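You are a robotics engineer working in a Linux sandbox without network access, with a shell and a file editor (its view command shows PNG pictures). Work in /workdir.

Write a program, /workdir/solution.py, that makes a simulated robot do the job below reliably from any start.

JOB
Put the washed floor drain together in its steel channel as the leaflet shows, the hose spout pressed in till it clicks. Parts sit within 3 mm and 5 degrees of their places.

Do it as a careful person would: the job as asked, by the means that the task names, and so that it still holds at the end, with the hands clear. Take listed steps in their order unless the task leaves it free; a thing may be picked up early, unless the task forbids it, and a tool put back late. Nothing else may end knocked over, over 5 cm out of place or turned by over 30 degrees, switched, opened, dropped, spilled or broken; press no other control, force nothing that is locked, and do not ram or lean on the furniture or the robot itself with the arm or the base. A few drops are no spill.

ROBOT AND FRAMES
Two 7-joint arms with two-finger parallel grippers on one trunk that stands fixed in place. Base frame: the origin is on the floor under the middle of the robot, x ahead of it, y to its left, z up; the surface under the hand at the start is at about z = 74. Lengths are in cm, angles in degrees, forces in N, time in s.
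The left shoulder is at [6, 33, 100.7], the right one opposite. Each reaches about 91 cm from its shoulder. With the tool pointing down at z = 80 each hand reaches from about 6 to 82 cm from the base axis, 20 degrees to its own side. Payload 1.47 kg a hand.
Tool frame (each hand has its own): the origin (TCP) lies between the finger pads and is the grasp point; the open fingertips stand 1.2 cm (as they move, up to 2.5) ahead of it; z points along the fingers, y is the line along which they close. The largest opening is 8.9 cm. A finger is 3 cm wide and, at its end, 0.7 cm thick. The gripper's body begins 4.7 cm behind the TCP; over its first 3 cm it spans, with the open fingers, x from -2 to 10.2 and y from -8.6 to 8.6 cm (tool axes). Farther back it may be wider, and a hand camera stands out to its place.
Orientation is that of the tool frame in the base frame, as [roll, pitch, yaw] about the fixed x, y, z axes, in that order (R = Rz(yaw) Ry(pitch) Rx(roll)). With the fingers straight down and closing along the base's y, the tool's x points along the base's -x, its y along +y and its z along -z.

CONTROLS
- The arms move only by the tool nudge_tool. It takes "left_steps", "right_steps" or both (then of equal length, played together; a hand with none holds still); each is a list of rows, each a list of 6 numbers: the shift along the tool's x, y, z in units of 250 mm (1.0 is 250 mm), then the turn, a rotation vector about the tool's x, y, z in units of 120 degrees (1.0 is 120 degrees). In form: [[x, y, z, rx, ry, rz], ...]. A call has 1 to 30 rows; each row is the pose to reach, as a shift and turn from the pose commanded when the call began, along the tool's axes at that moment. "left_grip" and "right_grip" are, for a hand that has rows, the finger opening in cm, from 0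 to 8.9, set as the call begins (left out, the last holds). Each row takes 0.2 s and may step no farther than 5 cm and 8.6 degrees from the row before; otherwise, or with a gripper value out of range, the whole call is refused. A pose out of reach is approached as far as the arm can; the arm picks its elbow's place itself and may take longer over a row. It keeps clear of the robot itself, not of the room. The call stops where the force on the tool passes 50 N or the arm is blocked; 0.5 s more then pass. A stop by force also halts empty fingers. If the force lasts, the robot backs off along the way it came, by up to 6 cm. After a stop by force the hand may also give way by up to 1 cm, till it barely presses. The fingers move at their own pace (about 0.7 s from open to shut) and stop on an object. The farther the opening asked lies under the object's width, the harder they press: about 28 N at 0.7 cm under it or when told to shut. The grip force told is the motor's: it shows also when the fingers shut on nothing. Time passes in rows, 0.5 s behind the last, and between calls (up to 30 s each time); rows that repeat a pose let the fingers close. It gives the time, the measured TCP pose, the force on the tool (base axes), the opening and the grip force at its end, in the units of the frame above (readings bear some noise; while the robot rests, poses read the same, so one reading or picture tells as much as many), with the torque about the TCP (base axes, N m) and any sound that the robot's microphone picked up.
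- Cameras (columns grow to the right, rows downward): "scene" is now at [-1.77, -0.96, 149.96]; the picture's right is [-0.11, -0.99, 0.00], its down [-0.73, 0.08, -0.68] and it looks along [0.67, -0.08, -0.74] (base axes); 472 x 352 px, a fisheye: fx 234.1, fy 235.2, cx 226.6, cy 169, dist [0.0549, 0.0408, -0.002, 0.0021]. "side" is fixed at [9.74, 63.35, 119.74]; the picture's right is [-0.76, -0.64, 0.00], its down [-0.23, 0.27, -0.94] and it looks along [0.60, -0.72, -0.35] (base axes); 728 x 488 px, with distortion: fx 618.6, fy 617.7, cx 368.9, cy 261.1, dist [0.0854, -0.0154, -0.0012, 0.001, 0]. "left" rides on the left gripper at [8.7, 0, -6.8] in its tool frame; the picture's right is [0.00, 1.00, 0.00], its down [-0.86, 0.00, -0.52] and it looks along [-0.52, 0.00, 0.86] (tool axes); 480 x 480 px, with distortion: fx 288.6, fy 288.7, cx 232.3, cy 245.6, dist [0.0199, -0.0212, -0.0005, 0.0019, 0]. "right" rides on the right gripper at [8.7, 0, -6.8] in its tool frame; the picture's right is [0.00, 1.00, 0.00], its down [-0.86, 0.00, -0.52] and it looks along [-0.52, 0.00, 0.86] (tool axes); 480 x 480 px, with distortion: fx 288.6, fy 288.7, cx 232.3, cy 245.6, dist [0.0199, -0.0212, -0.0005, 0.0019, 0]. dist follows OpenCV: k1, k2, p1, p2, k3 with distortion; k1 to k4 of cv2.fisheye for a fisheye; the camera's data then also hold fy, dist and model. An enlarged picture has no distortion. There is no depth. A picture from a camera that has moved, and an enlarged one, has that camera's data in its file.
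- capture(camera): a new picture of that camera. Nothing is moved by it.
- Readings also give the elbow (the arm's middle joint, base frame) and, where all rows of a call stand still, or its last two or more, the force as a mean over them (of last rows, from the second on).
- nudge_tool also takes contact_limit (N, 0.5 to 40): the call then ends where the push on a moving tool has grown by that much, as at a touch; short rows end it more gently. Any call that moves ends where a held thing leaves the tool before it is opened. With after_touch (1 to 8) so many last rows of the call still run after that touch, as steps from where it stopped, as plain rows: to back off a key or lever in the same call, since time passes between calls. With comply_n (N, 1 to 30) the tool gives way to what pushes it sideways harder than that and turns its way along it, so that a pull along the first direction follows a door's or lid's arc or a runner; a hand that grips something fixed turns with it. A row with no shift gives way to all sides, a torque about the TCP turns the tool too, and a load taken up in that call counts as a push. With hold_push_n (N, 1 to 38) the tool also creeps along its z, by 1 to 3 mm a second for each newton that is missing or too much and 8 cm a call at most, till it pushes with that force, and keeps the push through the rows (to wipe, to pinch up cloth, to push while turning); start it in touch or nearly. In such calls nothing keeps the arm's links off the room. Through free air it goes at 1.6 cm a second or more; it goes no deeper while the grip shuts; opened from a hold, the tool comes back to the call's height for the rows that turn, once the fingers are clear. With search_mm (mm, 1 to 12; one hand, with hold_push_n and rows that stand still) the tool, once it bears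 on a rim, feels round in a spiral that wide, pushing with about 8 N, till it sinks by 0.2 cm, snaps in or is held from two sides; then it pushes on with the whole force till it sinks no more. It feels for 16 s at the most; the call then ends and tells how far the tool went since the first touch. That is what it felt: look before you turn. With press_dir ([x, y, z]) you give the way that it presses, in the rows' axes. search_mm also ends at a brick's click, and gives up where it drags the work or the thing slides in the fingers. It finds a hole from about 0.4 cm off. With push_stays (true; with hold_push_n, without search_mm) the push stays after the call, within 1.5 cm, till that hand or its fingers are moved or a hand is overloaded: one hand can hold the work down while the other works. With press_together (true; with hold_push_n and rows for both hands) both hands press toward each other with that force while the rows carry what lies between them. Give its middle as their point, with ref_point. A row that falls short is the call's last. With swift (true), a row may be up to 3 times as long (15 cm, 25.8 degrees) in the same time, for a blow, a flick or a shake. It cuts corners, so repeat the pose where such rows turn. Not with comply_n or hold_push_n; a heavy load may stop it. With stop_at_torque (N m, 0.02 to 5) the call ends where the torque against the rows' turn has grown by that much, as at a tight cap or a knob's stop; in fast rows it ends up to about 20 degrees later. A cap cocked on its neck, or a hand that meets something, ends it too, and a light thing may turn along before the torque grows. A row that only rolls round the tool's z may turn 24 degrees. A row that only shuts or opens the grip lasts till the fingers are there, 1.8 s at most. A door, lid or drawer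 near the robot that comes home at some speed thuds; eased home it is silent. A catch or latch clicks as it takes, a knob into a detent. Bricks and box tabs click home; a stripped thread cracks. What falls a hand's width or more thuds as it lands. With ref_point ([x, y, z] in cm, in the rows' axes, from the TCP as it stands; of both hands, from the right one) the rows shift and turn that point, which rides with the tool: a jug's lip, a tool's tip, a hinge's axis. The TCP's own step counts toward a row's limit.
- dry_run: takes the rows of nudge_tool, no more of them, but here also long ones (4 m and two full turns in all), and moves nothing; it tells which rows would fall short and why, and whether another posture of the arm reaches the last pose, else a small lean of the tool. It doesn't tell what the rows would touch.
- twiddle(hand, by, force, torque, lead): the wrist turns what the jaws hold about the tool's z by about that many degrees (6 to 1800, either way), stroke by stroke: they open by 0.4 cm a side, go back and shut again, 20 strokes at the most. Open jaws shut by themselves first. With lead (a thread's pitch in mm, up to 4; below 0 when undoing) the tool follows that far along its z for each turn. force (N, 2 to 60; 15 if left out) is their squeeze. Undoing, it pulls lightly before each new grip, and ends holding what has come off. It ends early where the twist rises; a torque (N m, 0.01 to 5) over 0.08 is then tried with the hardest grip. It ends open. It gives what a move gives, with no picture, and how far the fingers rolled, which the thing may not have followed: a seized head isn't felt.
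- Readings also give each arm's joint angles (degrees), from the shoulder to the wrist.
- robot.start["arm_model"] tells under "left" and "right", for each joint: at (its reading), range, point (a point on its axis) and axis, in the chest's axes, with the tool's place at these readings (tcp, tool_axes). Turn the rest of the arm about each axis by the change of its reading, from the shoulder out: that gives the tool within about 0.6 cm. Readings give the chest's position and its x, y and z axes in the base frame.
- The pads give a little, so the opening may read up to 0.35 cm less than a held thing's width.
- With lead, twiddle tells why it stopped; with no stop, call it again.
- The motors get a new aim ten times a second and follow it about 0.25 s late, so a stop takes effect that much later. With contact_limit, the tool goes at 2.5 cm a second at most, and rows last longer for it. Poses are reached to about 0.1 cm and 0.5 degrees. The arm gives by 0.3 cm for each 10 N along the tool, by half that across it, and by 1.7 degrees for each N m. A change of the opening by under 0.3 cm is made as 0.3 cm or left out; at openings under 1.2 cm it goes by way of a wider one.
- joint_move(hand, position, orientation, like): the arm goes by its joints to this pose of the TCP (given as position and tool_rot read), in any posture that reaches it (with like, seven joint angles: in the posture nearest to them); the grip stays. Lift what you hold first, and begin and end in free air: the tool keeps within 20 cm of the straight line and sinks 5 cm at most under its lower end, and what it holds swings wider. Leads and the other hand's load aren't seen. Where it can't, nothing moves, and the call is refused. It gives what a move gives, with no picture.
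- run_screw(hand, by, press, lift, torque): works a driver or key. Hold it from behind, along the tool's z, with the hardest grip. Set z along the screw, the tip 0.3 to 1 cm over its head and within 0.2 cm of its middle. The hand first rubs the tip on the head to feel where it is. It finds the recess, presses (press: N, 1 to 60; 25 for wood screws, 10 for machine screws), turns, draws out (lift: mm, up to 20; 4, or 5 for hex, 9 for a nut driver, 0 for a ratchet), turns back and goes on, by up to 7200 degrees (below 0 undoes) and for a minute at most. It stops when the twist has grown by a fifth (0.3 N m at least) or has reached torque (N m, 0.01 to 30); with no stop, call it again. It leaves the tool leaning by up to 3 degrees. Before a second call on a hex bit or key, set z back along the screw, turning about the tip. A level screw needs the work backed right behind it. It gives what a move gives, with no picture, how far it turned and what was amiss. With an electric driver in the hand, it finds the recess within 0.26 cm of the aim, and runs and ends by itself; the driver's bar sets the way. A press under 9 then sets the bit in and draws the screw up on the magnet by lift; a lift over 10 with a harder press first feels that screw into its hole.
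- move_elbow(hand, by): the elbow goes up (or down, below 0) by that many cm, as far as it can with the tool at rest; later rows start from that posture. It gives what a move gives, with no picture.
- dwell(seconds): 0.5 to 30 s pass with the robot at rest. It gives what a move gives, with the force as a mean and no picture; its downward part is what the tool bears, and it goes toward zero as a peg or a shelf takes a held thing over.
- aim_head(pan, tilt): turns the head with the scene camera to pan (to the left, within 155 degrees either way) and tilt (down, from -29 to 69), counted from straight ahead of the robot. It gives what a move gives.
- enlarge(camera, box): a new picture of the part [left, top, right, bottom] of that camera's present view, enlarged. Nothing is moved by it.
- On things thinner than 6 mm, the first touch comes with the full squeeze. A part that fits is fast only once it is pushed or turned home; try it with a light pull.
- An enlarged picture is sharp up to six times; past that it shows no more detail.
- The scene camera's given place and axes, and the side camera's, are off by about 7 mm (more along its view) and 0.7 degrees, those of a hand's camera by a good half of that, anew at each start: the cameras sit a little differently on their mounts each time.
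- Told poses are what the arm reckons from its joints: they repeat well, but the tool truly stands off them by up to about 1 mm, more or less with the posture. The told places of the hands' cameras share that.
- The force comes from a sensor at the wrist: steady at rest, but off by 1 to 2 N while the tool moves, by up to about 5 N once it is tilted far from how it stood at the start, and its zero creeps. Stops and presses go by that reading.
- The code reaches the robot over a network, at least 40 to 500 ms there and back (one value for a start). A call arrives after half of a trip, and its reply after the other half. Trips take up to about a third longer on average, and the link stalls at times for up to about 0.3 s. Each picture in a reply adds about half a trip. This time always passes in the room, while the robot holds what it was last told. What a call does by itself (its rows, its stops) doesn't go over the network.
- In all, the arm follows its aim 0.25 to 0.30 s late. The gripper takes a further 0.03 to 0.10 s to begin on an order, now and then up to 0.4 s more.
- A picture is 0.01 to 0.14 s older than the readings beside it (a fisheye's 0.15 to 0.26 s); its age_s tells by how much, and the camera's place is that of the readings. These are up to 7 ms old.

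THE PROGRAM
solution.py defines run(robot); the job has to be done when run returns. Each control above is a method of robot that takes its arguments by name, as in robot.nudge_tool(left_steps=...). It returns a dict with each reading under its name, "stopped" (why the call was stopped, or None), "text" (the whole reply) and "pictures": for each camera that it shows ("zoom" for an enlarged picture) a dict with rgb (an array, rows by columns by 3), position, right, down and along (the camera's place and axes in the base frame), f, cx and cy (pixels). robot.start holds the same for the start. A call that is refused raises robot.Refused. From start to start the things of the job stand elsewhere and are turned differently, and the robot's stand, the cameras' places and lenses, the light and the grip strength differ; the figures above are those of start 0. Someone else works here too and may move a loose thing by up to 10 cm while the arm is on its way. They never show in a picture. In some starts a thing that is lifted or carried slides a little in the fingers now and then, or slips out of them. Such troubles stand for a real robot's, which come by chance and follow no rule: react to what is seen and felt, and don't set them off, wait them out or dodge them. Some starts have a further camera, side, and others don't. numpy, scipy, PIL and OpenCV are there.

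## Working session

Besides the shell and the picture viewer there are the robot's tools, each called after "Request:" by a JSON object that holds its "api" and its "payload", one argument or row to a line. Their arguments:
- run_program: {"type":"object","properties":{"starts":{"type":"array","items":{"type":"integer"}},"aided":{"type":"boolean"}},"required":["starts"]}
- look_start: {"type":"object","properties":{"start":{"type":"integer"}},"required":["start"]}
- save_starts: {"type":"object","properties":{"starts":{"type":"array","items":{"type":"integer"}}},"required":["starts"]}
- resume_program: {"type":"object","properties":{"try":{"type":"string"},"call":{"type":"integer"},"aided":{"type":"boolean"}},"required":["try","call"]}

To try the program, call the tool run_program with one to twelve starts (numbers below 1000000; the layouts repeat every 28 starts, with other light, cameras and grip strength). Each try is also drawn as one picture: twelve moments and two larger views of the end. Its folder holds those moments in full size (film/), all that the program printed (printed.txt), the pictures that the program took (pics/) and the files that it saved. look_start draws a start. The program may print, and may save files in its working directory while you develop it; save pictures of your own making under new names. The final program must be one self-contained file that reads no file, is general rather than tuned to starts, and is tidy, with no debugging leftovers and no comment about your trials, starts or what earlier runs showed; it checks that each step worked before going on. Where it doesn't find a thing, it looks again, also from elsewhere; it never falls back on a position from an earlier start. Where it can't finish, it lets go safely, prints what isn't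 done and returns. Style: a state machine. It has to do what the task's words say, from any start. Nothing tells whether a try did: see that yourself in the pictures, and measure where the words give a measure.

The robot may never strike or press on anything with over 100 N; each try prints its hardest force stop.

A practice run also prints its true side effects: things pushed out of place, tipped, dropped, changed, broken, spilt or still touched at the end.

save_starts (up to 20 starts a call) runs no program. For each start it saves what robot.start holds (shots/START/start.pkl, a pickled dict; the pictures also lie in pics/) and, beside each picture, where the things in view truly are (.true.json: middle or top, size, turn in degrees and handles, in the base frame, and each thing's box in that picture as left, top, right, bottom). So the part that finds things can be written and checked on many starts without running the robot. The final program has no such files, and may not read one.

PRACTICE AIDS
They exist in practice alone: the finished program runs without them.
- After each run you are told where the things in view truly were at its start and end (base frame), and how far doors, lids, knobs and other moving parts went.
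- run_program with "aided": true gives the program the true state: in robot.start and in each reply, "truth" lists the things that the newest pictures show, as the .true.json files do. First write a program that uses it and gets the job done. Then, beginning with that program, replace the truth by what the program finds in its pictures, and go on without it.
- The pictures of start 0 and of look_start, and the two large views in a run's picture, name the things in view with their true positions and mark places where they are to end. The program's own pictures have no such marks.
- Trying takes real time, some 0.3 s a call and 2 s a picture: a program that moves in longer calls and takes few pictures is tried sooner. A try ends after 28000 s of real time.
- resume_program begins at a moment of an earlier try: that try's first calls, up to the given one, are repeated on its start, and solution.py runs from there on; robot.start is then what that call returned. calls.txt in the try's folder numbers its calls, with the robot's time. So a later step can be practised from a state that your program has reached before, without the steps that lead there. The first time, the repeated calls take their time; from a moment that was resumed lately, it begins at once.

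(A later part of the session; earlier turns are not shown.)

```bash
cd /workdir; cat dev/src/30_vision* dev/src/40_planning*
```

```text
# ---------------------------------------------------------------- seeing

# Warmth and greenness of each colour, counted from the table's own.
TINTS = {'grey': (-0.24, -0.025), 'blue': (-1.2, 0.08), 'green': (-0.24, 0.56), 'yellow': (0.85, 0.34)}
# How far (cm) a fit looks for edges, step by step.
WIDE, COARSE, FINE = (0.8, 0.8, 0.6, 0.6, 0.45, 0.45, 0.3), (0.3, 0.2, 0.2, 0.14, 0.1), (0.1, 0.07, 0.05, 0.035, 0.025, 0.025)
# How far a fit may stray from its guess: three shifts (cm), three turns (radians).
ON_TABLE, LEVEL = (1, 1, 0.01, 0.003, 0.003, 0.3), (1, 1, 0.1, 0.003, 0.003, 0.3)
ROUGHLY_LEVEL, LOOSE = (1, 1, 1, 0.02, 0.02, 0.3), (1, 1, 1, 0.3, 0.3, 0.3)
IN_HAND = (0.5, 0.15, 0.3, 0.05, 0.3, 0.1)


def ramp(x, low, high):
    return np.clip((x - low) / (high - low), 0, 1)


def doubled(x, y):
    """A direction as a vector of twice its angle, so that opposite directions agree."""
    return np.stack([x * x - y * y, 2 * x * y], -1)


@dataclass
class Camera:
    """What is learnt about a hand's camera: how it sits on its mount and how the table looks to it."""
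    mount: np.ndarray = field(default_factory=lambda: np.eye(4))
    table_tint: np.ndarray = None


class View:
    """A pinhole picture, with the balls of the grippers that may hide things in it."""

    def __init__(self, rgb, told, focus, centre, camera, balls):
        self.rgb, self.told, self.focus, self.centre = rgb, told, focus, np.array(centre, float)
        self.camera, self.balls = camera, balls
        self.size = np.array(rgb.shape[1::-1])
        soft = cv2.GaussianBlur(np.sqrt(rgb.astype(np.float32) + 4) * 16, (0, 0), 0.9)
        self.slopes = [cv2.Scharr(soft, cv2.CV_32F, *d) / 32 for d in ((1, 0), (0, 1))]

    @classmethod
    def of(cls, picture, camera, balls):
        axes = Rotation.from_matrix(np.array([picture[k] for k in ('right', 'down', 'along')], float).T)
        told = pose(axes.as_matrix(), picture['position'])
        return cls(picture['rgb'], told, picture['f'], (picture['cx'], picture['cy']), camera, balls)

    @property
    def T(self):
        return self.told @ self.camera.mount

    @property
    def eye(self):
        return self.T[:3, 3]

    def project(self, points):
        local = put(inv(self.T), points)
        return local[..., :2] / np.maximum(local[..., 2:], 0.1) * self.focus + self.centre

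    def rays(self, pixels):
        flat = (pixels - self.centre) / self.focus
        return unit(np.concatenate([flat, np.ones_like(flat[..., :1])], -1)) @ self.T[:3, :3].T

    def scale(self, point):
        """Pixels to the cm at this point."""
        return self.focus / max(put(inv(self.T), point)[2], 1)

    def shrunk(self, factor):
        size = np.round(self.size * min(factor, 1)).astype(int)
        k = size / self.size
        rgb = cv2.resize(self.rgb, tuple(size), interpolation=cv2.INTER_AREA)
        return View(rgb, self.told, self.focus * k.mean(), (self.centre + 0.5) * k - 0.5, self.camera, self.balls)

    def tint(self):
        """Warmth, greenness and brightness of every pixel."""
        r, g, b = np.moveaxis(np.log(cv2.GaussianBlur(self.rgb.astype(np.float32), (0, 0), 0.7) + 8), -1, 0)
        return np.stack([r - b, g - (r + b) / 2], -1), (r + g + b) / 3

    def likeness(self, colour):
        """How well each pixel matches a colour, from 0 to 1."""
        tint, light = self.tint()
        if colour == 'printed':
            return ramp(cv2.GaussianBlur(np.abs(light - cv2.medianBlur(light, 5)), (0, 0), 2.5), 0.008, 0.025)
        tint, light = tint - self.camera.table_tint, light - np.percentile(light, 70)
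        if colour == 'black':
            return ramp(light, -0.6, -1) * ramp(norm(tint - TINTS['grey'], axis=-1), 0.4, 0.25)
        wanted = np.array(TINTS[colour])
        along = tint @ wanted / (wanted @ wanted)
        across = norm(tint - along[..., None] * wanted, axis=-1)
        if colour == 'grey':
            return ramp(along, 0.3, 0.7) * ramp(along, 2.6, 2) * ramp(across, 0.2, 0.12)
        return ramp(along, 0.25, 0.5) * ramp(across, 0.6 * norm(wanted), 0.4 * norm(wanted))

    def depth(self, shape, T, rays):
        """The distance to a shape along each ray."""
        return shape.cast(put(inv(T), self.eye), rays.reshape(-1, 3) @ T[:3, :3]).reshape(rays.shape[:-1])

    def covered(self, things=(), seen=None):
        """Which pixels show a gripper or one of these things, unless the seen thing stands before it."""
        mask = np.zeros(self.rgb.shape[:2], np.uint8)
        for ball in self.balls[put(inv(self.T), self.balls[:, :3])[:, 2] > self.balls[:, 3] + 0.5]:
            centre, radius = self.project(ball[:3]), (1.1 * ball[3] + 0.25) * self.scale(ball[:3])
            cv2.circle(mask, tuple(int(v) for v in centre), int(radius) + 1, 1, -1)
        rays = self.rays(np.stack(np.meshgrid(*[np.arange(1, n, 3) for n in self.size]), -1))
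        limit = cv2.erode(np.minimum(self.depth(seen.shape, seen.pose, rays), 1e3), np.ones((5, 5))) - 0.3 if seen else 1e3
        for thing in things:
            hit = (self.depth(thing.shape, thing.pose, rays) < limit).astype(np.uint8)
            mask |= cv2.dilate(cv2.resize(hit, tuple(self.size), interpolation=cv2.INTER_NEAREST), np.ones((3, 3)))
        return mask > 0

    def outline(self, shape, T, others=None):
        """A shape's edge points, their pixels and the normals there; with others, only those in plain sight."""
        points, tangents = shape.outline(put(inv(T), self.eye))
        points, tangents = put(T, points), tangents @ T[:3, :3].T
        pixels = self.project(points)
        along = (self.project(points + 0.01 * tangents) - pixels) * 100
        keep = norm(along, axis=1) > 0.3 * self.scale(put(T, shape.middle))
        if others is not None:
            keep &= ((pixels > 4) & (pixels < self.size - 5)).all(1)
            keep[keep] = in_sight(self.eye, points[keep], self.balls, others)
        return points[keep], pixels[keep], unit(along[keep]) @ np.array([[0, 1], [-1, 0]])

    def nearest_edges(self, pixels, normals, blur):
        """The offset to the picture's edges along each normal, and how surely there is one within blur pixels."""
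        offsets = np.arange(-int(3 * blur + 3), int(3 * blur + 3) + 1)
        at = (pixels[:, None] + offsets[:, None] * normals[:, None]).astype(np.float32)
        gx, gy = (cv2.remap(slope, at[..., 0], at[..., 1], cv2.INTER_LINEAR) for slope in self.slopes)
        nx, ny = normals.T[..., None, None]
        across, along = norm(gx * nx + gy * ny, axis=2), norm(gy * nx - gx * ny, axis=2)
        before, here, after = across[:, :-2], across[:, 1:-1], across[:, 2:]
        peak = (here > before) & (here >= after) & (here > 2 * along[:, 1:-1])
        offset = offsets[1:-1] + peak * 0.5 * (before - after) / np.minimum(before - 2 * here + after, -1e-6)
        weight = peak * here ** 2 / (here ** 2 + 16) * np.exp(-0.5 * (offset / blur) ** 2)
        total = weight.sum(1)
        return (weight * offset).sum(1) / (total + 1e-9), total / (total + 0.3)


def in_sight(eye, points, balls, things):
    """Which points are hidden from eye by none of the balls and none of the things."""
    rays, distance = unit(points - eye), norm(points - eye, axis=1)
    away = balls[:, :3] - eye
    away, radius = away[norm(away, axis=1) > balls[:, 3]], balls[norm(away, axis=1) > balls[:, 3], 3]
    along = rays @ away.T
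    shown = ~((along > 0) & (along < distance[:, None]) & ((away ** 2).sum(1) - along ** 2 < (radius + 0.08) ** 2)).any(1)
    for thing in things:
        to = put(thing.pose, thing.shape.middle) - eye
        near = shown & (to @ to - (rays @ to) ** 2 < thing.shape.radius ** 2)
        shown[near] = thing.shape.cast(put(inv(thing.pose), eye), rays[near] @ thing.pose[:3, :3]) > distance[near] - 0.1
    return shown


def fit(shape, T, views, others=(), spread=ON_TABLE, blurs=COARSE + FINE, axes=np.eye(3), camera=None):
    """Draws a pose onto the edges in the views; returns it and how much of its outline the pictures bear out.

    spread counts along axes. If a camera is given, its mount is fitted along with the pose.
    """
    middle, frame = put(T, shape.middle), np.kron(np.eye(4), axes)
    prior = frame @ np.diag(np.r_[spread, [0.5] * 3, [0.01] * 3] ** -2.0) @ frame.T
    x, now, support = np.zeros(12), T, 0
    mount = camera.mount if camera else None
    for blur in blurs:
        H, g, found = prior.copy(), -prior @ x, []
        for view in views:
            points, pixels, normals = view.outline(shape, now, others)
            if len(points) < 12:
                continue
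            sigma = max(0.7, blur * view.scale(middle))
            offset, sure = view.nearest_edges(pixels, normals, sigma)
            local = put(inv(view.T), points)
            push = np.c_[normals, -(normals * local[:, :2]).sum(1) / local[:, 2]] * view.focus / local[:, 2:]
            world = push @ view.T[:3, :3].T
            J = np.c_[world, np.cross(points - middle - x[:3], world), -push, -np.cross(local, push)]
            J[:, 6:] *= camera is not None
            weight = sure * 20 / max(len(points), 100) / sigma ** 2
            H, g = H + J.T @ (J * weight[:, None]), g + J.T @ (weight * offset)
            found.append(sure)
        x += np.linalg.solve(H, g)
        now = shift(middle) @ twist(x[:6]) @ shift(-middle) @ T
        support = np.concatenate(found).mean() if found else 0
        if camera:
            camera.mount = mount @ twist(x[6:])
    return now, support


def best_fit(shape, guesses, views, others, spread, axes=np.eye(3)):
    """The best of the fits from these guesses, reaching near and far for edges; the first one wins a near tie."""
    fits = [fit(shape, T, views, others, spread, blurs + FINE, axes) for T in guesses for blurs in (COARSE, WIDE + COARSE)]
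    best = max(fits, key=lambda result: result[1])[0]
    fits += [fit(shape, best @ shift(x, 0, 0), views, others, spread, axes=axes) for x in shape.echoes]
    return max(fits, key=lambda result: result[1] + 0.01 * (result is fits[0]))


class Matcher:
    """Slides drawings of one kind of thing over a shrunk view, and scores colour and edges together."""

    def __init__(self, view, kind, near, masked=(), seen=None):
        self.shape = kind.shape
        self.view = view = view.shrunk(np.interp(self.shape.radius, (3, 6, 17), (6, 4.5, 2)) / view.scale(near))
        gx, gy = view.slopes
        edges = doubled(gx, gy).sum(2) / ((gx ** 2 + gy ** 2).sum(2) + 25)[..., None]
        self.maps = np.dstack([view.likeness(kind.colour), cv2.GaussianBlur(edges, (0, 0), 0.6)]).astype(np.float32)
        self.maps[view.covered(masked, seen)] = 0.3, 0, 0

    def spots(self, area, count):
        """The points of a grid around which the colour is densest."""
        seen = cv2.remap(self.maps[..., 0], *np.moveaxis(self.view.project(area), -1, 0).astype(np.float32), cv2.INTER_LINEAR)
        sigma = 0.4 * self.shape.radius / norm(area[0, 1] - area[0, 0])
        heap = cv2.GaussianBlur(seen, (0, 0), sigma) - 0.6 * cv2.GaussianBlur(seen, (0, 0), 2 * sigma)
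        peaks = (heap == cv2.dilate(heap, np.ones((2 * int(sigma) + 1,) * 2))) & (heap > 0.06)
        return area[peaks][np.argsort(-heap[peaks])[:count]]

    def match(self, T, reach):
        """The best score for a level shift within reach of pose T, and the pose that has it."""
        view, middle = self.view, put(T, self.shape.middle)
        pixels = view.project(put(T, self.shape.sparse))
        low, high = np.floor(pixels.min(0)).astype(int) - 6, np.ceil(pixels.max(0)).astype(int) + 7
        if (high - low).max() > 250:
            return 0, T
        grid = np.stack(np.meshgrid(*map(np.arange, low, high)), -1)
        inside = np.isfinite(view.depth(self.shape, T, view.rays(grid))).astype(np.float32)
        ring = cv2.dilate(inside, np.ones((5, 5))) - inside
        drawing = np.zeros(inside.shape + (3,), np.float32)
        drawing[..., 0] = inside / (inside.sum() + 1) - ring / (ring.sum() + 1)
        _, pixels, normals = view.outline(self.shape, T)
        column, row = np.clip(np.round(pixels).astype(int) - low, 0, high - low - 1).T
        np.add.at(drawing[..., 1:], (row, column), 1.5 * doubled(*normals.T) / max(len(row), 1))
        margin = int(reach * view.scale(middle))
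        window = cv2.warpAffine(self.maps, np.c_[np.eye(2), margin - low], tuple(high - low + 2 * margin), borderValue=(0.3, 0, 0))
        _, score, _, best = cv2.minMaxLoc(cv2.matchTemplate(window, drawing, cv2.TM_CCORR))
        ray = view.rays(view.project(middle) + best - margin)
        return score, shift(view.eye + ray * (middle - view.eye)[2] / ray[2] - middle) @ T

    def best(self, poses, reach):
        """The best match for a group of poses."""
        matches = sorted((self.match(T, reach) for T in poses), key=lambda match: -match[0])
        return max((self.match(T, 0.2 * self.shape.radius) for _, T in matches[:3]), key=lambda match: match[0])


def judge(kind, T, views, others=()):
    """How well the views bear out a thing at this pose, by colour and by edges."""
    middle, scores = put(T, kind.shape.middle), []
    for view in views:
        shown = len(view.outline(kind.shape, T, others)[0]) / max(len(view.outline(kind.shape, T)[0]), 1)
        if shown > 0.3:
            support = fit(kind.shape, T, [view], others, LOOSE, FINE)[1] * min(shown / 0.7, 1)
            scores.append(Matcher(view, kind, middle, others, Thing(kind, T)).match(T, 0.5)[0] + support)
    return np.mean(scores) if scores else 0


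def search(kind, view, around, reach, others=(), spread=ON_TABLE, count=4):
    """Poses in which a thing may rest within reach of a point, on the level surface through that point."""
    matcher, grid = Matcher(view, kind, around, others), np.arange(-reach, reach, 0.5)
    area = around + np.stack(np.meshgrid(grid, grid, put(kind.rests[0][0], kind.shape.middle)[2]), -1)[:, :, 0]
    matches = [matcher.best(shift(*spot[:2], around[2]) @ rests, 0.5 * kind.shape.radius)
               for spot, rests in product(matcher.spots(area, count), kind.rests)]
    return [best_fit(kind.shape, [T], [view], others, spread)[0] for score, T in matches if score > 0.45]


def search_tumbled(kind, view, middles, reach, others, count=8):
    """Poses in which a thing may lie anyhow, with its middle near one of these points."""
    matcher = Matcher(view, kind, np.mean(middles, axis=0))
    matches = [matcher.best(shift(middle) @ tumbles, reach) for middle, tumbles in product(middles, kind.tumbles)]
    matches = sorted(matches, key=lambda match: -match[0])[:count]
    return [best_fit(kind.shape, [T], [view], others, LOOSE)[0] for _, T in matches]


def fit_mount(camera, shape, views, poses):
    """Finds the mount that makes a thing's poses in single views agree; returns its pose."""
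    corners = shape.middle + shape.half * list(product(SIDES, repeat=3))
    seen = [put(inv(view.T) @ T, corners) for view, T in zip(views, poses)]

    def misfit(x):
        wanted = put(poses[0] @ twist(x[:6]), corners)
        errors = [put(view.told @ twist(x[6:]), points) - wanted for view, points in zip(views, seen)]
        return np.r_[np.ravel(errors), 0.2 * x[6:9], 10 * x[9:]]

    x = least_squares(misfit, np.zeros(12), loss='soft_l1', f_scale=0.1).x
    camera.mount = twist(x[6:])
    return flattened(poses[0] @ twist(x[:6]))


# ---------------------------------------------------------------- arm and planning

HEADROOM = 11       # the arms travel this high over the table: clear of the channel, wherever it may have been moved
STANDOFF = 7        # how far a hand stays back before and after a handover
OVERRUN = 0.35      # by how much a part may come down deeper than it is meant to
LOOSENING = 0.8     # how far the fingers open to let go in a narrow place


class Arm:
    """The kinematics of one arm. Its postures keep the elbow up and the third joint at zero."""

    def __init__(self, start, name):
        model = start['arm_model'][name]
        self.chest = pose(np.array(start['chest axes']).T, start['chest position'])
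        self.at, self.points, self.axes = np.array(model['at']), np.array(model['point']), unit(np.array(model['axis']))
        self.tool = pose(Rotation.from_matrix(np.array(model['tool_axes']).T).as_matrix(), model['tcp'])
        self.mirror = np.sign(self.axes[0, 2])
        self.shoulder = put(self.chest, self.points[1])
        self.side = np.sign(self.shoulder[1])
        tool, joints = self.forward(np.zeros((1, 7)))
        self.tool_at_zero = (inv(self.chest) @ tool[0])[:3, :3]
        self.wrist = put(inv(tool[0]), joints[0, 5]) @ self.tool_at_zero.T
        self.upper, self.fore = ((joints[0, b] - joints[0, a]) @ self.chest[:3, :3] @ (1j, 0, 1) for a, b in ((1, 3), (3, 5)))

    def forward(self, q):
        """The tool's poses and the joints' places for a stack of postures."""
        T, joints = np.tile(self.chest, (len(q), 1, 1)), []
        for point, axis, angle in zip(self.points, self.axes, np.radians(q - self.at).T):
            joints.append(put(T, point))
            link = np.tile(np.eye(4), (len(q), 1, 1))
            link[:, :3, :3] = Rotation.from_rotvec(angle[:, None] * axis).as_matrix()
            link[:, :3, 3] = point - link[:, :3, :3] @ point
            T = T @ link
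        return T @ self.tool, np.stack(joints, 1)

    def solve(self, poses):
        """The postures for a stack of tool poses, and how awkward each is (infinite if out of reach)."""
        poses = inv(self.chest) @ poses
        R = poses[:, :3, :3] @ self.tool_at_zero.T
        base = poses[:, :3, 3] + R[:, :, 2] * self.wrist[2] - self.points[1]
        a, b, offset = abs(self.upper), abs(self.fore), 0 * base
        for _ in range(12):
            wrist = base + offset
            pan, reach = np.arctan2(wrist[:, 1], wrist[:, 0]), wrist[:, 2] + 1j * norm(wrist[:, :2], axis=1)
            bend = np.arccos(np.clip((abs(reach) ** 2 - a * a - b * b) / (2 * a * b), -1, 1))
            upper = np.angle(reach / (a + b * np.exp(1j * bend)))
            pitch = upper + bend - np.angle(self.fore)
            fore = Rotation.from_euler('ZY', np.c_[pan, pitch]).as_matrix()
            hand = np.swapaxes(fore, 1, 2) @ R
            before, offset = offset, unit(fore[:, :, 2] - R[:, :, 2] * hand[:, 2, 2:]) * -self.wrist[0]
        lift = upper - np.angle(self.upper)
        q = np.degrees(np.c_[pan, lift, 0 * pan, pitch - lift, np.arctan2(hand[:, 1, 2], hand[:, 0, 2]),
                             np.arccos(np.clip(hand[:, 2, 2], -1, 1)), np.arctan2(hand[:, 2, 1], -hand[:, 2, 0])])
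        q[:, ::2] *= self.mirror
        fine = ((norm(offset - before, axis=1) < 0.05) & (np.abs(q[:, [0, 1, 4, 6]]) < (120, 105, 150, 160)).all(1)
                & (q[:, 3] > 36) & (q[:, 3] < 165) & (q[:, 5] > 12) & (q[:, 5] < 160))
        cost = (2 * ramp(q[:, 3], 65, 36) ** 2 + ramp(q[:, 3], 130, 165) + ramp(q[:, 5], 40, 12) ** 2
                + 0.5 * (q[:, 4] / 100) ** 2 + 0.5 * (q[:, 6] / 140) ** 4)
        return q, np.where(fine, cost, np.inf)

    def limbs(self, q):
        """The balls of forearm and upper arm for a stack of postures."""
        joints = self.forward(q)[1]
        centres = np.concatenate([np.linspace(joints[:, a], joints[:, b], n, axis=1) for a, b, n in ((5, 3, 7), (3, 1, 4))], 1)
        return np.dstack([centres, np.full(centres.shape[:2], 6.0)])

    def body(self, q, width):
        return np.concatenate([placed(sweep(width), self.forward(q)[0]), self.limbs(q)], 1)


@dataclass
class Scene:
    """What stands in the way: the table top and some things."""
    table: float
    things: list

    def aloft(self):
        return Scene(self.table + HEADROOM, self.things)

    def climb(self, shape, T):
        """How far a thing at pose T has to rise to travel."""
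        return max(self.table + HEADROOM + 1.8 - put(T, shape.sparse)[:, 2].min(), 3)

    def room(self, balls, limit=1.5):
        room = np.minimum(balls[..., 2] - balls[..., 3] - self.table, limit)
        for thing in self.things:
            room = np.minimum(room, thing.shape.room(put(inv(thing.pose), balls[..., :3]), balls[..., 3], limit))
        return room

    def bears(self, shape, T):
        """Whether a thing could lie at this pose: neither afloat nor sunk into something."""
        skin, core = (dots(put(T, shape.middle + k * (shape.cloud - shape.middle))) for k in (1, 0.5))
        return self.room(skin).min() < 0.5 and self.room(core).min() > 0.16

    def tightness(self, balls):
        """How close a run of gripper poses comes to anything; infinite if it would touch."""
        room, finger = self.room(balls), balls[..., 3] < 0.5
        fingers, rest = room[finger].min(), room[~finger].min()
        return np.inf if fingers < 0.08 or rest < 0.4 else ramp(fingers, 0.3, 0.08) * 0.3 + ramp(rest, 1.5, 0.4) ** 2 * 1.5


def route(climb, aside=(0, 0, 0)):
    """The shifts that lead out from a place: first aside, then up."""
    return np.array([shift(p) for p in (*steps(np.zeros(3), aside, 0.5)[:-1], *steps(aside, aside + climb * UP, 1))])


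def beside(points):
    """How far points in the channel's frame stay outside its rim, seen from above."""
    return (np.abs(points[:, :2]) - CHANNEL.half[:2]).max(1).min()


def ways_out(thing, channel):
    """The level shifts after which a thing can be lifted past the channel's rim, the shortest first."""
    points = put(inv(channel.pose) @ thing.pose, thing.shape.sparse)
    if points[:, 2].max() > 7 or beside(points) > 2:
        return [np.zeros(3)]
    ways = [np.zeros(3)] * int(beside(points) > 0.4)
    for heading in range(0, 360, 30):
        for way in steps(np.zeros(3), turn('z', heading)[:3, 0] * 8, 0.5)[1:]:
            if CHANNEL.room(points + way, np.zeros(len(points)), 1).min() < 0.15:
                break
            if beside(points + way) > 2 and norm(way) > 2:
                ways.append(channel.pose[:3, :3] @ way)
                break
    return sorted(ways, key=norm)[:3]


def best_pose(arm, poses, scene, tightness, routes, extra=0):
    """The handiest of these tool poses from which the arm can also follow one of the routes: (cost, index, route)."""
    q, cost = arm.solve(poses)
    cost, best = cost + extra, (np.inf, None, None)
    for i in np.argsort(cost):
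        if cost[i] >= best[0]:
            break
        if cost[i] + tightness(poses[[i]]) >= best[0]:
            continue
        for shifts, above, cost_above in zip(routes, *arm.solve(np.array([shifts[-1] for shifts in routes]) @ poses[i])):
            total = cost[i] + cost_above / 3 + 0.3 * norm(shifts[-1, :2, 3])
            if total < best[0] and np.abs(above - q[i]).max() < 60 and scene.room(arm.limbs(np.array([q[i], above]))).min() > 0.5:
                total += tightness(shifts @ poses[i])
                best = (total, i, shifts) if total < best[0] else best
    return best


def plan_pick(arm, thing, grip, scene, routes, tried):
    """How to take a thing out of a scene with this grip, rather not from a pose already tried: (cost, tool pose, route)."""
    def tightness(poses):
        around = scene.tightness(placed(sweep(grip.opening, grip.width), poses))
        return around if np.isinf(around) else around + Scene(-np.inf, [thing]).tightness(placed(sweep(grip.opening), poses))

    poses = thing.swivelled(grip.swivel) @ thing.kind.spins @ grip.pose
    poses = poses[(poses[:, 2, 2] < -0.45) & (np.abs(poses[:, 2, 1]) < (0.5 if thing.kind.spin else 0.35))]
    if not len(poses):
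        return np.inf, None, None
    extra = 1.5 * (1 + poses[:, 2, 2])
    for T in tried:
        extra += 2.5 * (norm(poses[:, :3, 3] - T[:3, 3], axis=1) < 1.5) * (norm(poses[:, :3, :3] - T[:3, :3], axis=(1, 2)) < 0.6)
    cost, i, shifts = best_pose(arm, poses, scene, tightness, routes, extra)
    return cost, None if i is None else poses[i], shifts


def plan_release(arm, grip, places, scene, climb, extra=0):
    """How to bring a held part down to one of these poses and let go: (cost, index)."""
    balls = sweep(grip.width, grip.width + LOOSENING)
    return best_pose(arm, places @ grip.pose, scene, lambda poses: scene.tightness(placed(balls, poses)), [route(climb)], extra)[:2]


def plan_handover(giver, given, taker, taken, kind, scene):
    """Where in the air the taker can get its grip on a part that the giver holds: (cost, part's pose, taker's grip)."""
    def clearance(grip):
        room = 1
        for back, (still, moving) in product((0, 1, 2, 4), ((given, grip), (grip, given))):
            room = min(room, gap(placed(sweep(still.width), still.pose),
                                 placed(sweep(moving.width, moving.opening), moving.pose @ shift(0, 0, -back))))
            if room < 0.3:
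                break
        return room

    takes = np.array([shift(x, 0, scene.table + z) @ aim(-taker.side * heading, lean) @ turn('z', roll)
                      for (x, z), heading, lean, roll
                      in product(((42, 24), (50, 27)), (45, 70, 95), range(15, 91, 15), range(0, 360, 30))])
    q_take, cost_take = taker.solve(takes)
    cost_take += taker.solve(takes @ shift(0, 0, -STANDOFF))[1]
    best = np.inf, None, None
    for spin in kind.spins:
        grip = replace(taken, pose=spin @ taken.pose)
        room = clearance(grip)
        if room < 0.3:
            continue
        gives = takes @ inv(grip.pose) @ given.pose
        q_give, cost = giver.solve(gives)
        cost += giver.solve(gives @ shift(0, 0, -STANDOFF))[1] + cost_take + 3 * (1 - room)
        for i in np.argsort(cost)[:6]:
            if cost[i] < best[0]:
                a, b = taker.body(q_take[[i]], grip.opening)[0], giver.body(q_give[[i]], given.width)[0]
                limbs = min(gap(taker.limbs(q_take[[i]])[0], b), gap(giver.limbs(q_give[[i]])[0], a))
                if limbs > 4 and scene.aloft().room(np.vstack([a, b])).min() > 1:
                    best = cost[i], takes[i] @ inv(grip.pose), grip
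    return best


def plan_way(arm, start, goal, width, load, scene, other):
    """Tool poses that lead from the posture start to goal, clear of the scene and of the other arm's balls."""
    def free(a, b):
        postures = steps(a, b, 2)
        balls = np.concatenate([arm.body(postures, width), placed(load, arm.forward(postures)[0])], 1)
        return min(scene.room(balls).min(), min(gap(row, other) for row in balls[::2]) - 1)

    def detours(T):
        inward = unit((arm.shoulder - T[:3, 3]) * (1, 1, 0))
        poses = [shift(UP * up + inward * back) @ T for up, back in ((4, 0), (3, 4), (9, 5), (15, 3), (15, 12), (2, 12))]
        q, cost = arm.solve(np.array(poses + [T @ shift(0, 0, -10)]))
        return [[]] + [[posture] for posture in q[np.isfinite(cost)]]

    end = arm.solve(goal[None])[0][0]
    needed = min(1.2, free(start, start) - 0.25, free(end, end) - 0.25)
    routes = [[start, *a, *b, end] for a, b in product(detours(arm.forward(start[None])[0][0]), detours(goal))]
    clear = lru_cache(None)(lambda a, b: free(np.array(a), np.array(b)) >= needed)
    for route in sorted(routes, key=lambda route: norm(np.diff(route, axis=0), axis=1).sum()):
        legs = list(zip(route, route[1:]))
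        if all(clear(tuple(a), tuple(b)) for a, b in legs):
            return arm.forward(np.vstack([steps(a, b, 0.5) for a, b in legs]))[0]
    return None


def plan_looks(hand, points, scene, earlier, leans, count=3):
    """Tool poses that show these points on a slant and otherwise than the earlier views did, the best first."""
    middle, arm, lens, other, load = points.mean(0), hand.arm, hand.lens_pose, hand.other.bulk, hand.load_balls
    near = max(21, 1.9 * norm(points - middle, axis=1).max())
    choices = list(product(range(0, 360, 15), leans, np.radians((31, 14)), (1, 1.25, 1.6, 2.1)))
    poses = np.array([shift(middle) @ aim(heading, lean) @ shift(near * far * np.array([np.sin(a), 0, -np.cos(a)]) - lens[:3, 3])
                      for heading, lean, a, far in choices])
    cameras = poses @ lens
    sights = unit(middle - cameras[:, :3, 3])
    q, cost = arm.solve(poses)
    cost += 1.5 * np.array(choices)[:, 3] + np.abs(angle_between(sights, -UP) - 32) / 12 + norm(q - hand.posture, axis=1) / 120
    for view in earlier:
        cost += 3 * ramp(angle_between(sights, middle - view.eye), 45, 10)
        cost += 2 * ramp(angle_between(cameras[:, :3, 0], view.T[:3, 0]), 70, 20)
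    local = put(inv(cameras), points)
    cost += 8 * (np.abs(local[..., :2]).max(-1) > 0.76 * local[..., 2]).mean(1)
    best = []
    for i in np.argsort(cost)[:np.isfinite(cost).sum()]:
        if len(best) == count and cost[i] > best[-1][0]:
            break
        body = np.vstack([arm.body(q[[i]], hand.width)[0], placed(load, poses[i])])
        if scene.aloft().room(body).min() >= 1.5 and gap(body, other) > 4:
            hidden = 1 - in_sight(cameras[i, :3, 3], points, np.vstack([body, other]), scene.things).mean()
            best = sorted(best + [(cost[i] + 10 * hidden, i)])[:count]
    return [poses[i] for _, i in best]
```

```bash
cd /workdir; cat dev/src/50_hand*; sed -n 1,250p dev/src/60_job.py
```

```text
# ---------------------------------------------------------------- the robot

class Trouble(Exception):
    """A step did not work out."""


class Lost(Trouble):
    """The part is not where it should be."""


class Link:
    """The robot's controls, with its latest readings and a count of the clicks it has heard."""

    def __init__(self, robot):
        self.robot, self.reading, self.clicks = robot, dict(robot.start), 0

    def call(self, control, **arguments):
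        try:
            reply = getattr(self.robot, control)(**arguments)
        except self.robot.Refused as refusal:
            raise Trouble(f'{control} was refused: {refusal}') from refusal
        self.reading.update(reply)
        self.clicks += bool(re.search('heard:.*(snap|click)', reply['text']))
        return reply


class Hand:
    """One arm with its gripper and camera, and the part that it holds."""

    def __init__(self, link, name):
        self.link, self.name, self.arm, self.camera = link, name, Arm(link.reading, name), Camera()
        self.bias = np.zeros(3)     # added to its readings, so that both hands agree on where the channel is
        self.lens = View.of(link.reading['pictures'][name], Camera(), None)
        self.lens_pose = inv(self.pose) @ self.lens.told
        self.home = shift(30, 50 * self.arm.side, 108) @ aim(0, 15)
        self.other = self.load = self.grip = None
        self.asked = WIDEST

    def read(self, what):
        return np.array(self.link.reading[f'{self.name}_{what}'], float)

    @property
    def pose(self):
        return pose(Rotation.from_euler('xyz', self.read('tool_rot'), degrees=True).as_matrix(), self.read('position') + self.bias)

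    @property
    def posture(self):
        return self.read('joint angles')

    @property
    def width(self):
        return float(self.read('width'))

    @property
    def balls(self):
        return np.vstack([placed(sweep(self.width), self.pose), self.arm.limbs(self.posture[None])[0]])

    @property
    def load_balls(self):
        """What it holds, as balls in the tool's frame."""
        points = put(inv(self.grip.pose), self.load.shape.sparse) if self.load else np.zeros((0, 3))
        return dots(points, 0.3)

    @property
    def bulk(self):
        return np.vstack([self.balls, placed(self.load_balls, self.pose)])

    def look(self, point=None, radius=None):
        """A picture of the surroundings of a point, or of all that the camera sees."""
        size = self.lens.size.min()
        corner, side = np.zeros(2), size
        if point is not None:
            local = put(inv(self.pose @ self.lens_pose @ self.camera.mount), point)
            depth = max(local[2], 1)
            side = np.clip(2 * radius * self.lens.focus * norm(local) / depth ** 2, size / 5, size)
            corner = np.clip(local[:2] / depth * self.lens.focus + self.lens.centre - side / 2, 0, size - side)
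        reply = self.link.call('enlarge', camera=self.name, box=[int(v) for v in (*corner, *(corner + side))])
        view = View.of(reply['pictures']['zoom'], self.camera, np.vstack([self.balls, self.other.balls]))
        view.told = shift(self.bias) @ view.told
        self.mind_loads()
        return view

    def mind_loads(self):
        """Keeps track of what the hands hold, and notices when it is gone."""
        for hand in (self.other, self):
            part = hand.load
            if part:
                part.pose = hand.pose @ inv(hand.grip.pose)
                if hand.width < hand.asked + 0.2:
                    hand.load = None
                    raise Lost(f'the {part.kind.name} has slipped out of the fingers')

    def play(self, poses, opening=None, **options):
        """Runs through these poses; tells whether it got to the end."""
        if opening is not None:
            options[f'{self.name}_grip'] = self.asked = float(np.clip(opening, 0, WIDEST))
        for chunk in np.array_split(poses, (len(poses) + 29) // 30):
            start = self.pose
            rows = [np.r_[put(inv(start), T[:3, 3]) / 25, rotation_vector(start, T) / 120].tolist() for T in chunk]
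            reply = self.link.call('nudge_tool', **{f'{self.name}_steps': rows}, **options)
            options.pop(f'{self.name}_grip', None)
            self.mind_loads()
            if reply['stopped'] or (apart(self.pose, chunk[-1]) > (1, 4)).any():
                return False
        return True

    def set_fingers(self, opening):
        self.play([self.pose] * 4, opening)

    def take(self, part, grip):
        self.set_fingers(grip.width - 1)
        if not -0.55 < self.width - grip.width < 0.35:
            raise Trouble(f'the fingers closed to {self.width:.1f} cm on the {part.kind.name}')
        self.load, self.grip = part, replace(grip, pose=inv(part.pose) @ self.pose)

    def release(self, opening):
        self.load = None
        self.set_fingers(opening)

    def back_off(self, scene):
        """Gets clear of whatever it was near to, and unwinds an arm that has twisted out of its usual posture."""
        if not self.load and self.read('grip_force') > 2.5:
            self.set_fingers(self.width + LOOSENING)
        if gap(self.bulk, self.other.bulk) < 4 and not self.load:
            self.move(self.pose @ shift(0, 0, -STANDOFF))
        self.lift(scene)
        q, cost = self.arm.solve(shift(0, 0, 9) @ self.pose[None])
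        if np.isfinite(cost[0]) and np.abs(q[0] - self.posture).max() > 70 and gap(self.bulk, self.other.bulk) > 15:
            self.rise(9)
            self.swing(self.pose)

    def move(self, goal):
        """Goes straight to goal through free air; coming off a push, that takes a second go."""
        for _ in range(2):
            if self.play(line(self.pose, goal, 2, 4) + [goal]):
                return
            if self.link.reading['stopped']:
                break
        raise Trouble(f'the {self.name} hand was held up')

    def feel(self, goal, force, step):
        """Goes straight toward goal until the force has grown by so much; tells whether it got there."""
        return self.play(line(self.pose, goal, step, 2), contact_limit=force)

    def trim(self, goal):
        """Takes out what is left between the tool and goal."""
        if (apart(self.pose, goal) > (0.07, 0.4)).any():
            self.move(goal)

    def rise(self, height):
        if height > 0.1:
            self.move(shift(0, 0, height) @ self.pose)

    def lift(self, scene):
        """Rises to the travelling height."""
        self.rise(scene.aloft().table + 1 - (self.bulk[:, 2] - self.bulk[:, 3]).min())

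    def swing(self, goal):
        """Goes to goal by its joints, into the posture that the planner reckons with; this takes much free air."""
        angles = Rotation.from_matrix(goal[:3, :3]).as_euler('xyz', degrees=True)
        self.link.call('joint_move', hand=self.name, position=(goal[:3, 3] - self.bias).tolist(),
                       orientation=angles.tolist(), like=self.arm.solve(goal[None])[0][0].tolist())
        self.link.call('dwell', seconds=0.5)
        self.mind_loads()
        if (apart(self.pose, goal) > (1, 4)).any():
            raise Trouble(f'the {self.name} hand did not arrive')

    def raise_elbow(self):
        """Brings the elbow back up if it has drifted aside."""
        q, cost = self.arm.solve(self.pose[None])
        if np.isinf(cost[0]) or norm(self.arm.forward(q)[1][0, 3] - self.read('elbow')) > 5:
            self.link.call('move_elbow', hand=self.name, by=15)
            self.mind_loads()

    def travel(self, goal, scene, opening=None):
        """Goes to goal around everything in the scene; where it falls short, it plans anew."""
        self.lift(scene)
        for _ in range(3):
            way = plan_way(self.arm, self.posture, goal, max(self.width, opening or 0), self.load_balls, scene.aloft(), self.other.bulk)
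            if way is None:
                raise Trouble(f'there is no free way for the {self.name} hand')
            rows, stride = [self.pose], (2.2, 4.5) if self.load else (3.2, 6.5)
            for T, following in zip(way, [*way[1:], goal]):
                if (apart(rows[-1], following) > stride).any():
                    rows.append(T)
            for leg in np.array_split(rows[1:] + [goal, goal], len(rows) // 13 + 1):
                arrived, opening = self.play(leg, opening), None
                if 'force' in (self.link.reading['stopped'] or ''):
                    raise Trouble(f'the {self.name} hand met something')
                self.raise_elbow()
                if not arrived:
                    break
            else:
                return
        raise Trouble(f'the {self.name} hand did not arrive')

    def park(self, scene):
        if apart(self.pose, self.home)[0] > 3:
            self.travel(self.home, scene)

    def look_at(self, points, scene, earlier=(), margin=2, leans=range(-30, 61, 15)):
        """Goes to where these points show well, and takes a picture of them."""
        middle = points.mean(0)
        for goal in plan_looks(self, points, scene, earlier, leans):
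            if plan_way(self.arm, self.posture, goal, self.width, self.load_balls, scene, self.other.bulk) is not None:
                self.travel(goal, scene)
                return self.look(middle, norm(points - middle, axis=1).max() + margin)
        raise Trouble(f'the {self.name} hand finds no place to look from')


# ---------------------------------------------------------------- the job

class State(Enum):
    PREPARE = auto()
    SURVEY = auto()
    CALIBRATE = auto()
    TAKE_STOCK = auto()
    NEXT_PART = auto()
    SEARCH = auto()
    FIND = auto()
    PLAN = auto()
    MAKE_ROOM = auto()
    PICK = auto()
    INSPECT = auto()
    HAND_OVER = auto()
    PUT_DOWN = auto()
    SEAT = auto()
    CHECK = auto()
    PRESS = auto()
    REVIEW = auto()
    RECOVER = auto()
    LET_GO = auto()
    FINISH = auto()
    END = auto()


@dataclass
class Move:
    """A planned step: the state that carries it out, with the hand, the grip, the pose and the route that it needs."""
    cost: float = np.inf
    state: State = None
    hand: Hand = None
    grip: Grip = None
    target: np.ndarray = None
    route: np.ndarray = None


def cheapest(moves):
    return min(moves, key=lambda move: move.cost, default=Move())


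@dataclass
class Effort:
    """What has been tried with the present part, so that no failure is repeated in the same way."""
    clicks: int = 0             # those heard before it
    steps: int = 0
    troubles: int = 0
    troubles_in_hand: int = 0
    searches: int = 0
    presses: int = 0
    last_seen: np.ndarray = None
    picks: list = field(default_factory=list)
    refusing_seats: list = field(default_factory=list)
    false_spots: list = field(default_factory=list)
    poor_views: list = field(default_factory=list)


TABLE = 74
# Where a hand looks over the table from, round by round: x, y (to its own side), z, heading (outward), lean.
OVERVIEWS = ((50, 20, 112, 0, 42), (56, 38, 111, -10, 36), (42, 4, 112, 0, 36), (62, 14, 111, 0, 22),
             (44, 46, 112, 20, 40), (44, 24, 112, 0, 12))
HEAD_PANS = (0, 12, -12)
CALIBRATION_LEANS = ((45, 55), (0, 10), (0, 10), (0, 10), (45, 55))
GLIMPSED, SURE, PLAIN = 1.2, 1.4, 1.9   # scores by which a thing counts as seen from afar, from close by, beyond doubt
SUPPORTED = 0.36                        # the share of its outline that has to show where a thing is expected
# How a held part may have slid: along the tool's x and z, and about its y.
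SMALL_SLIPS = ((0, 0, 0), (0, 0, 14), (0, 0, -14), (0.6, 0, 0), (-0.6, 0, 0), (0, 0.6, 0))
LARGE_SLIPS = tuple(product((0, -1.2, 1.2), (0, 1), (0, -20, 20, -40, 40, -65, 65)))
NUDGES = ((0, 0), (0, 0.15), (0, -0.15), (0.15, 0), (-0.15, 0))
PUSHES = (24, 33, 40)
GIVE = 0.07                             # how far arm and fingers give, in cm for each newton
SHOVE = 4                               # how far in all the channel may be pushed to make room
MOST_STEPS = 100                        # for one part


class Job:
    def __init__(self, robot):
        self.link = Link(robot)
        self.hands = left, right = Hand(self.link, 'left'), Hand(self.link, 'right')
        left.other, right.other = right, left
        self.table = TABLE
        self.leaflet, self.channel = Thing(KINDS['leaflet']), Thing(KINDS['channel'])
        self.parts = [Thing(KINDS[name]) for name in ORDER]
        self.grate = self.parts[ORDER.index('grate')]
        self.hand, self.part, self.move, self.effort = left, None, None, Effort()
        self.overviews, self.rounds, self.reviews, self.calibrated, self.lost = [], 0, 0, False, False
        self.shoved = np.zeros(3)

    def run(self, state=State.PREPARE):
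        while state is not State.END:
            self.effort.steps += 1
            if self.effort.steps > MOST_STEPS and state is not State.FINISH:
                state = State.LET_GO
            try:
                state = getattr(self, state.name.lower())()
            except Trouble as trouble:
                print(f'{state.name}: {trouble}')
                self.lost |= isinstance(trouble, Lost)
                state = {State.LET_GO: State.FINISH, State.FINISH: State.END}.get(state, State.RECOVER)
        missing = [part.kind.name for part in self.parts if not part.done]
        print('Not done: ' + ', '.join(missing) if missing else 'The drain is put together.')

    # ---- what is known

    def others(self, *things):
        return [t for t in (self.leaflet, self.channel, *self.parts) if t.pose is not None and t not in things]

    def scene(self, *without):
        return Scene(self.table, self.others(*without, *(hand.load for hand in self.hands)))

    @property
    def drain(self):
        return [self.channel] + [part for part in self.parts if part.done]

    @property
    def cover(self):
        """The thing by which the drain's place is told: the grate once it is on, till then the channel."""
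        return self.grate if self.grate.done else self.channel

    @property
    def free_seats(self):
        """The poses in the channel's frame that the present part may end in."""
        kind = self.part.kind
        taken = [part.seat for part in self.drain if part.kind is kind]
        return np.concatenate([seat @ kind.spins for seat in kind.seats if all(apart(seat, T)[0] > 1 for T in taken)])

    @property
    def clicked(self):
        return self.link.clicks > self.effort.clicks

    def misfit(self, part, seat):
        """A part's shift from a seat, and its angle to it."""
        T = inv(self.channel.pose) @ part.pose
        angle = apart(seat, T)[1] if part.kind.spin else angle_between(T[:3, 2], UP)
        return put(T, part.shape.middle) - put(seat, part.shape.middle), angle

    def place_drain(self, T):
        """Takes T for the cover's pose, and moves the whole drain with it."""
        cover = self.cover
        T = min(T @ cover.kind.spins, key=lambda spun: apart(spun, cover.pose)[1])
        self.channel.pose = flattened(T if cover is self.channel else T @ inv(cover.seat))
        for part in self.drain[1:]:
            part.pose = self.channel.pose @ part.seat

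    def nearest_hand(self, point):
        return min(self.hands, key=lambda hand: norm(point - hand.arm.shoulder) - 5 * (hand is self.hand))

    def use(self, hand):
        hand.other.park(self.scene())
        self.hand = hand
        return hand

    # ---- measuring

    def take_overviews(self):
        x, y, z, heading, lean = OVERVIEWS[self.rounds % len(OVERVIEWS)]
        self.rounds += 1
        self.overviews = []
        for hand in (self.hand, self.hand.other):
            self.use(hand).travel(shift(x, y * hand.arm.side, z) @ aim(heading * hand.arm.side, lean), self.scene(), WIDEST)
            self.overviews.append(hand.look())
            if hand.camera.table_tint is None:
                hand.camera.table_tint = np.median(self.overviews[-1].tint()[0][100:300].reshape(-1, 2), axis=0)

    def score(self, kind, T, views, others):
        """How well the views bear out a thing, less what speaks against that place."""
        middle = put(T, kind.shape.middle)
        disproved = sum(norm(middle - spot) < 2.5 for spot in self.effort.false_spots)
        colourless = kind.colour == 'grey' and kind.seats and middle[2] > self.table + 6
        absurd = len(views) > 1 and self.calibrated and not Scene(self.table, others).bears(kind.shape, T)
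        return judge(kind, T, views, others) - 0.3 * disproved + 0.3 * bool(colourless) - 0.6 * absurd

    def spot(self, things, spread):
        """Looks for these things in the overviews; the best matches get their places first."""
        others, found = self.others(), []
        for kind, view in product(dict.fromkeys(thing.kind for thing in things), self.overviews):
            for T in search(kind, view, np.array([62, view.eye[1], self.table]), 45, others, spread):
                found.append((self.score(kind, T, self.overviews, others), Thing(kind, T)))
        for score, match in sorted(found, key=lambda pair: -pair[0]):
            wanted = [thing for thing in things if thing.kind is match.kind and thing.pose is None]
            if score > GLIMPSED and wanted and not any(match.overlaps(other) for other in self.others()):
                wanted[0].pose = match.pose

    def spot_leaflet(self):
        """Looks for the leaflet, whose print faces the robot, with the head's camera: only that one sees all of it."""
        kind, others = self.leaflet.kind, self.others(self.leaflet)
        self.link.call('aim_head', pan=HEAD_PANS[self.rounds % len(HEAD_PANS)], tilt=44)
        picture = self.link.call('enlarge', camera='scene', box=[100, 45, 355, 300])['pictures']['zoom']
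        view = View.of(picture, Camera(), np.vstack([hand.balls for hand in self.hands]))
        matcher = Matcher(view, kind, np.array([85, 0, self.table]), others)
        matches = [matcher.best([shift(85, y, self.table + z) @ kind.resting(*kind.tilts, a) for a in range(-40, 41, 8)], 15)
                   for y, z in product((-25, 0, 25), (0, -2.5, 2.5))]
        T, support = best_fit(LEAFLET, [T for _, T in matches], [view], others, (3, 3, 3, 0.02, 0.02, 0.3))
        if support > SUPPORTED and judge(kind, T, [view], others) > SURE:
            self.leaflet.pose = shift(*T[:2, 3], self.table) @ kind.resting(*kind.tilts, heading_of(T))

    def measure_leaflet(self):
        """Draws the leaflet's pose onto the overviews, which show its foot."""
        leaflet = self.leaflet
        if leaflet.pose is not None:
            guesses = [shift(x, y, 0) @ leaflet.pose for x, y in product((0, -2, 2), repeat=2)]
            T, support = best_fit(LEAFLET, guesses, self.overviews, self.others(leaflet), ON_TABLE)
            leaflet.pose = T if support > SUPPORTED + 0.14 else leaflet.pose

    def ranked(self, poses, views):
        """Poses of the present part with their scores, the likeliest first."""
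        kind, others = self.part.kind, self.others(self.part)
        scored = [(self.score(kind, T, views, others), T) for T in poses
                  if not any(Thing(kind, T).overlaps(other) for other in others if other.kind is kind)]
        return sorted(scored, key=lambda pair: -pair[0]) or [(0, None)]

    def measure_drain(self, views):
        cover = self.cover
        T, support = best_fit(cover.shape, [cover.pose], views, self.others(cover), LEVEL)
        if support < SUPPORTED:
            raise Trouble('the channel is not where it was')
        self.place_drain(T)

    def search_drain(self, view, spread):
        """The cover's pose in a view, wherever it may have been moved; None if it does not show."""
        cover, others = self.cover, self.others(*self.drain)
        poses = search(cover.kind, view, cover.pose[:3, 3], 14, others, spread, 2)
        poses.append(best_fit(cover.shape, [cover.pose], [view], others, spread)[0])
        T = max(poses, key=lambda T: judge(cover.kind, T, [view], others))
        if fit(cover.shape, T, [view], others, spread, FINE)[1] > SUPPORTED:
            return min(T @ cover.kind.spins, key=lambda spun: apart(spun, cover.pose)[1])
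        return None

    def spot_loose_grate(self, view):
        """Looks whether the grate lies askew on the channel and hides it."""
        grate, others = self.grate, self.others(self.grate, *self.drain)
        if not (grate.done or grate is self.part) or any(hand.load is grate for hand in self.hands):
            return False
        poses = search_tumbled(grate.kind, view, [put(self.channel.pose, (0, 0, 11.6))], 8, others)
        T, support = best_fit(GRATE, poses, [view], others, LOOSE)
        if support > SUPPORTED + 0.08:
            grate.pose, grate.done = T, False
        return grate.pose is T

    def locate_drain(self, hand):
        """Finds the drain afresh, in two views that agree; returns them."""
        views, found = [], []
        for _ in range(4):
            views.append(hand.look_at(self.channel.top, self.scene(), views, margin=2 if found else 12))
            T = self.search_drain(views[-1], LEVEL)
            if T is None and self.spot_loose_grate(views[-1]):
                T = self.search_drain(views[-1], LEVEL)
            if T is not None:
```

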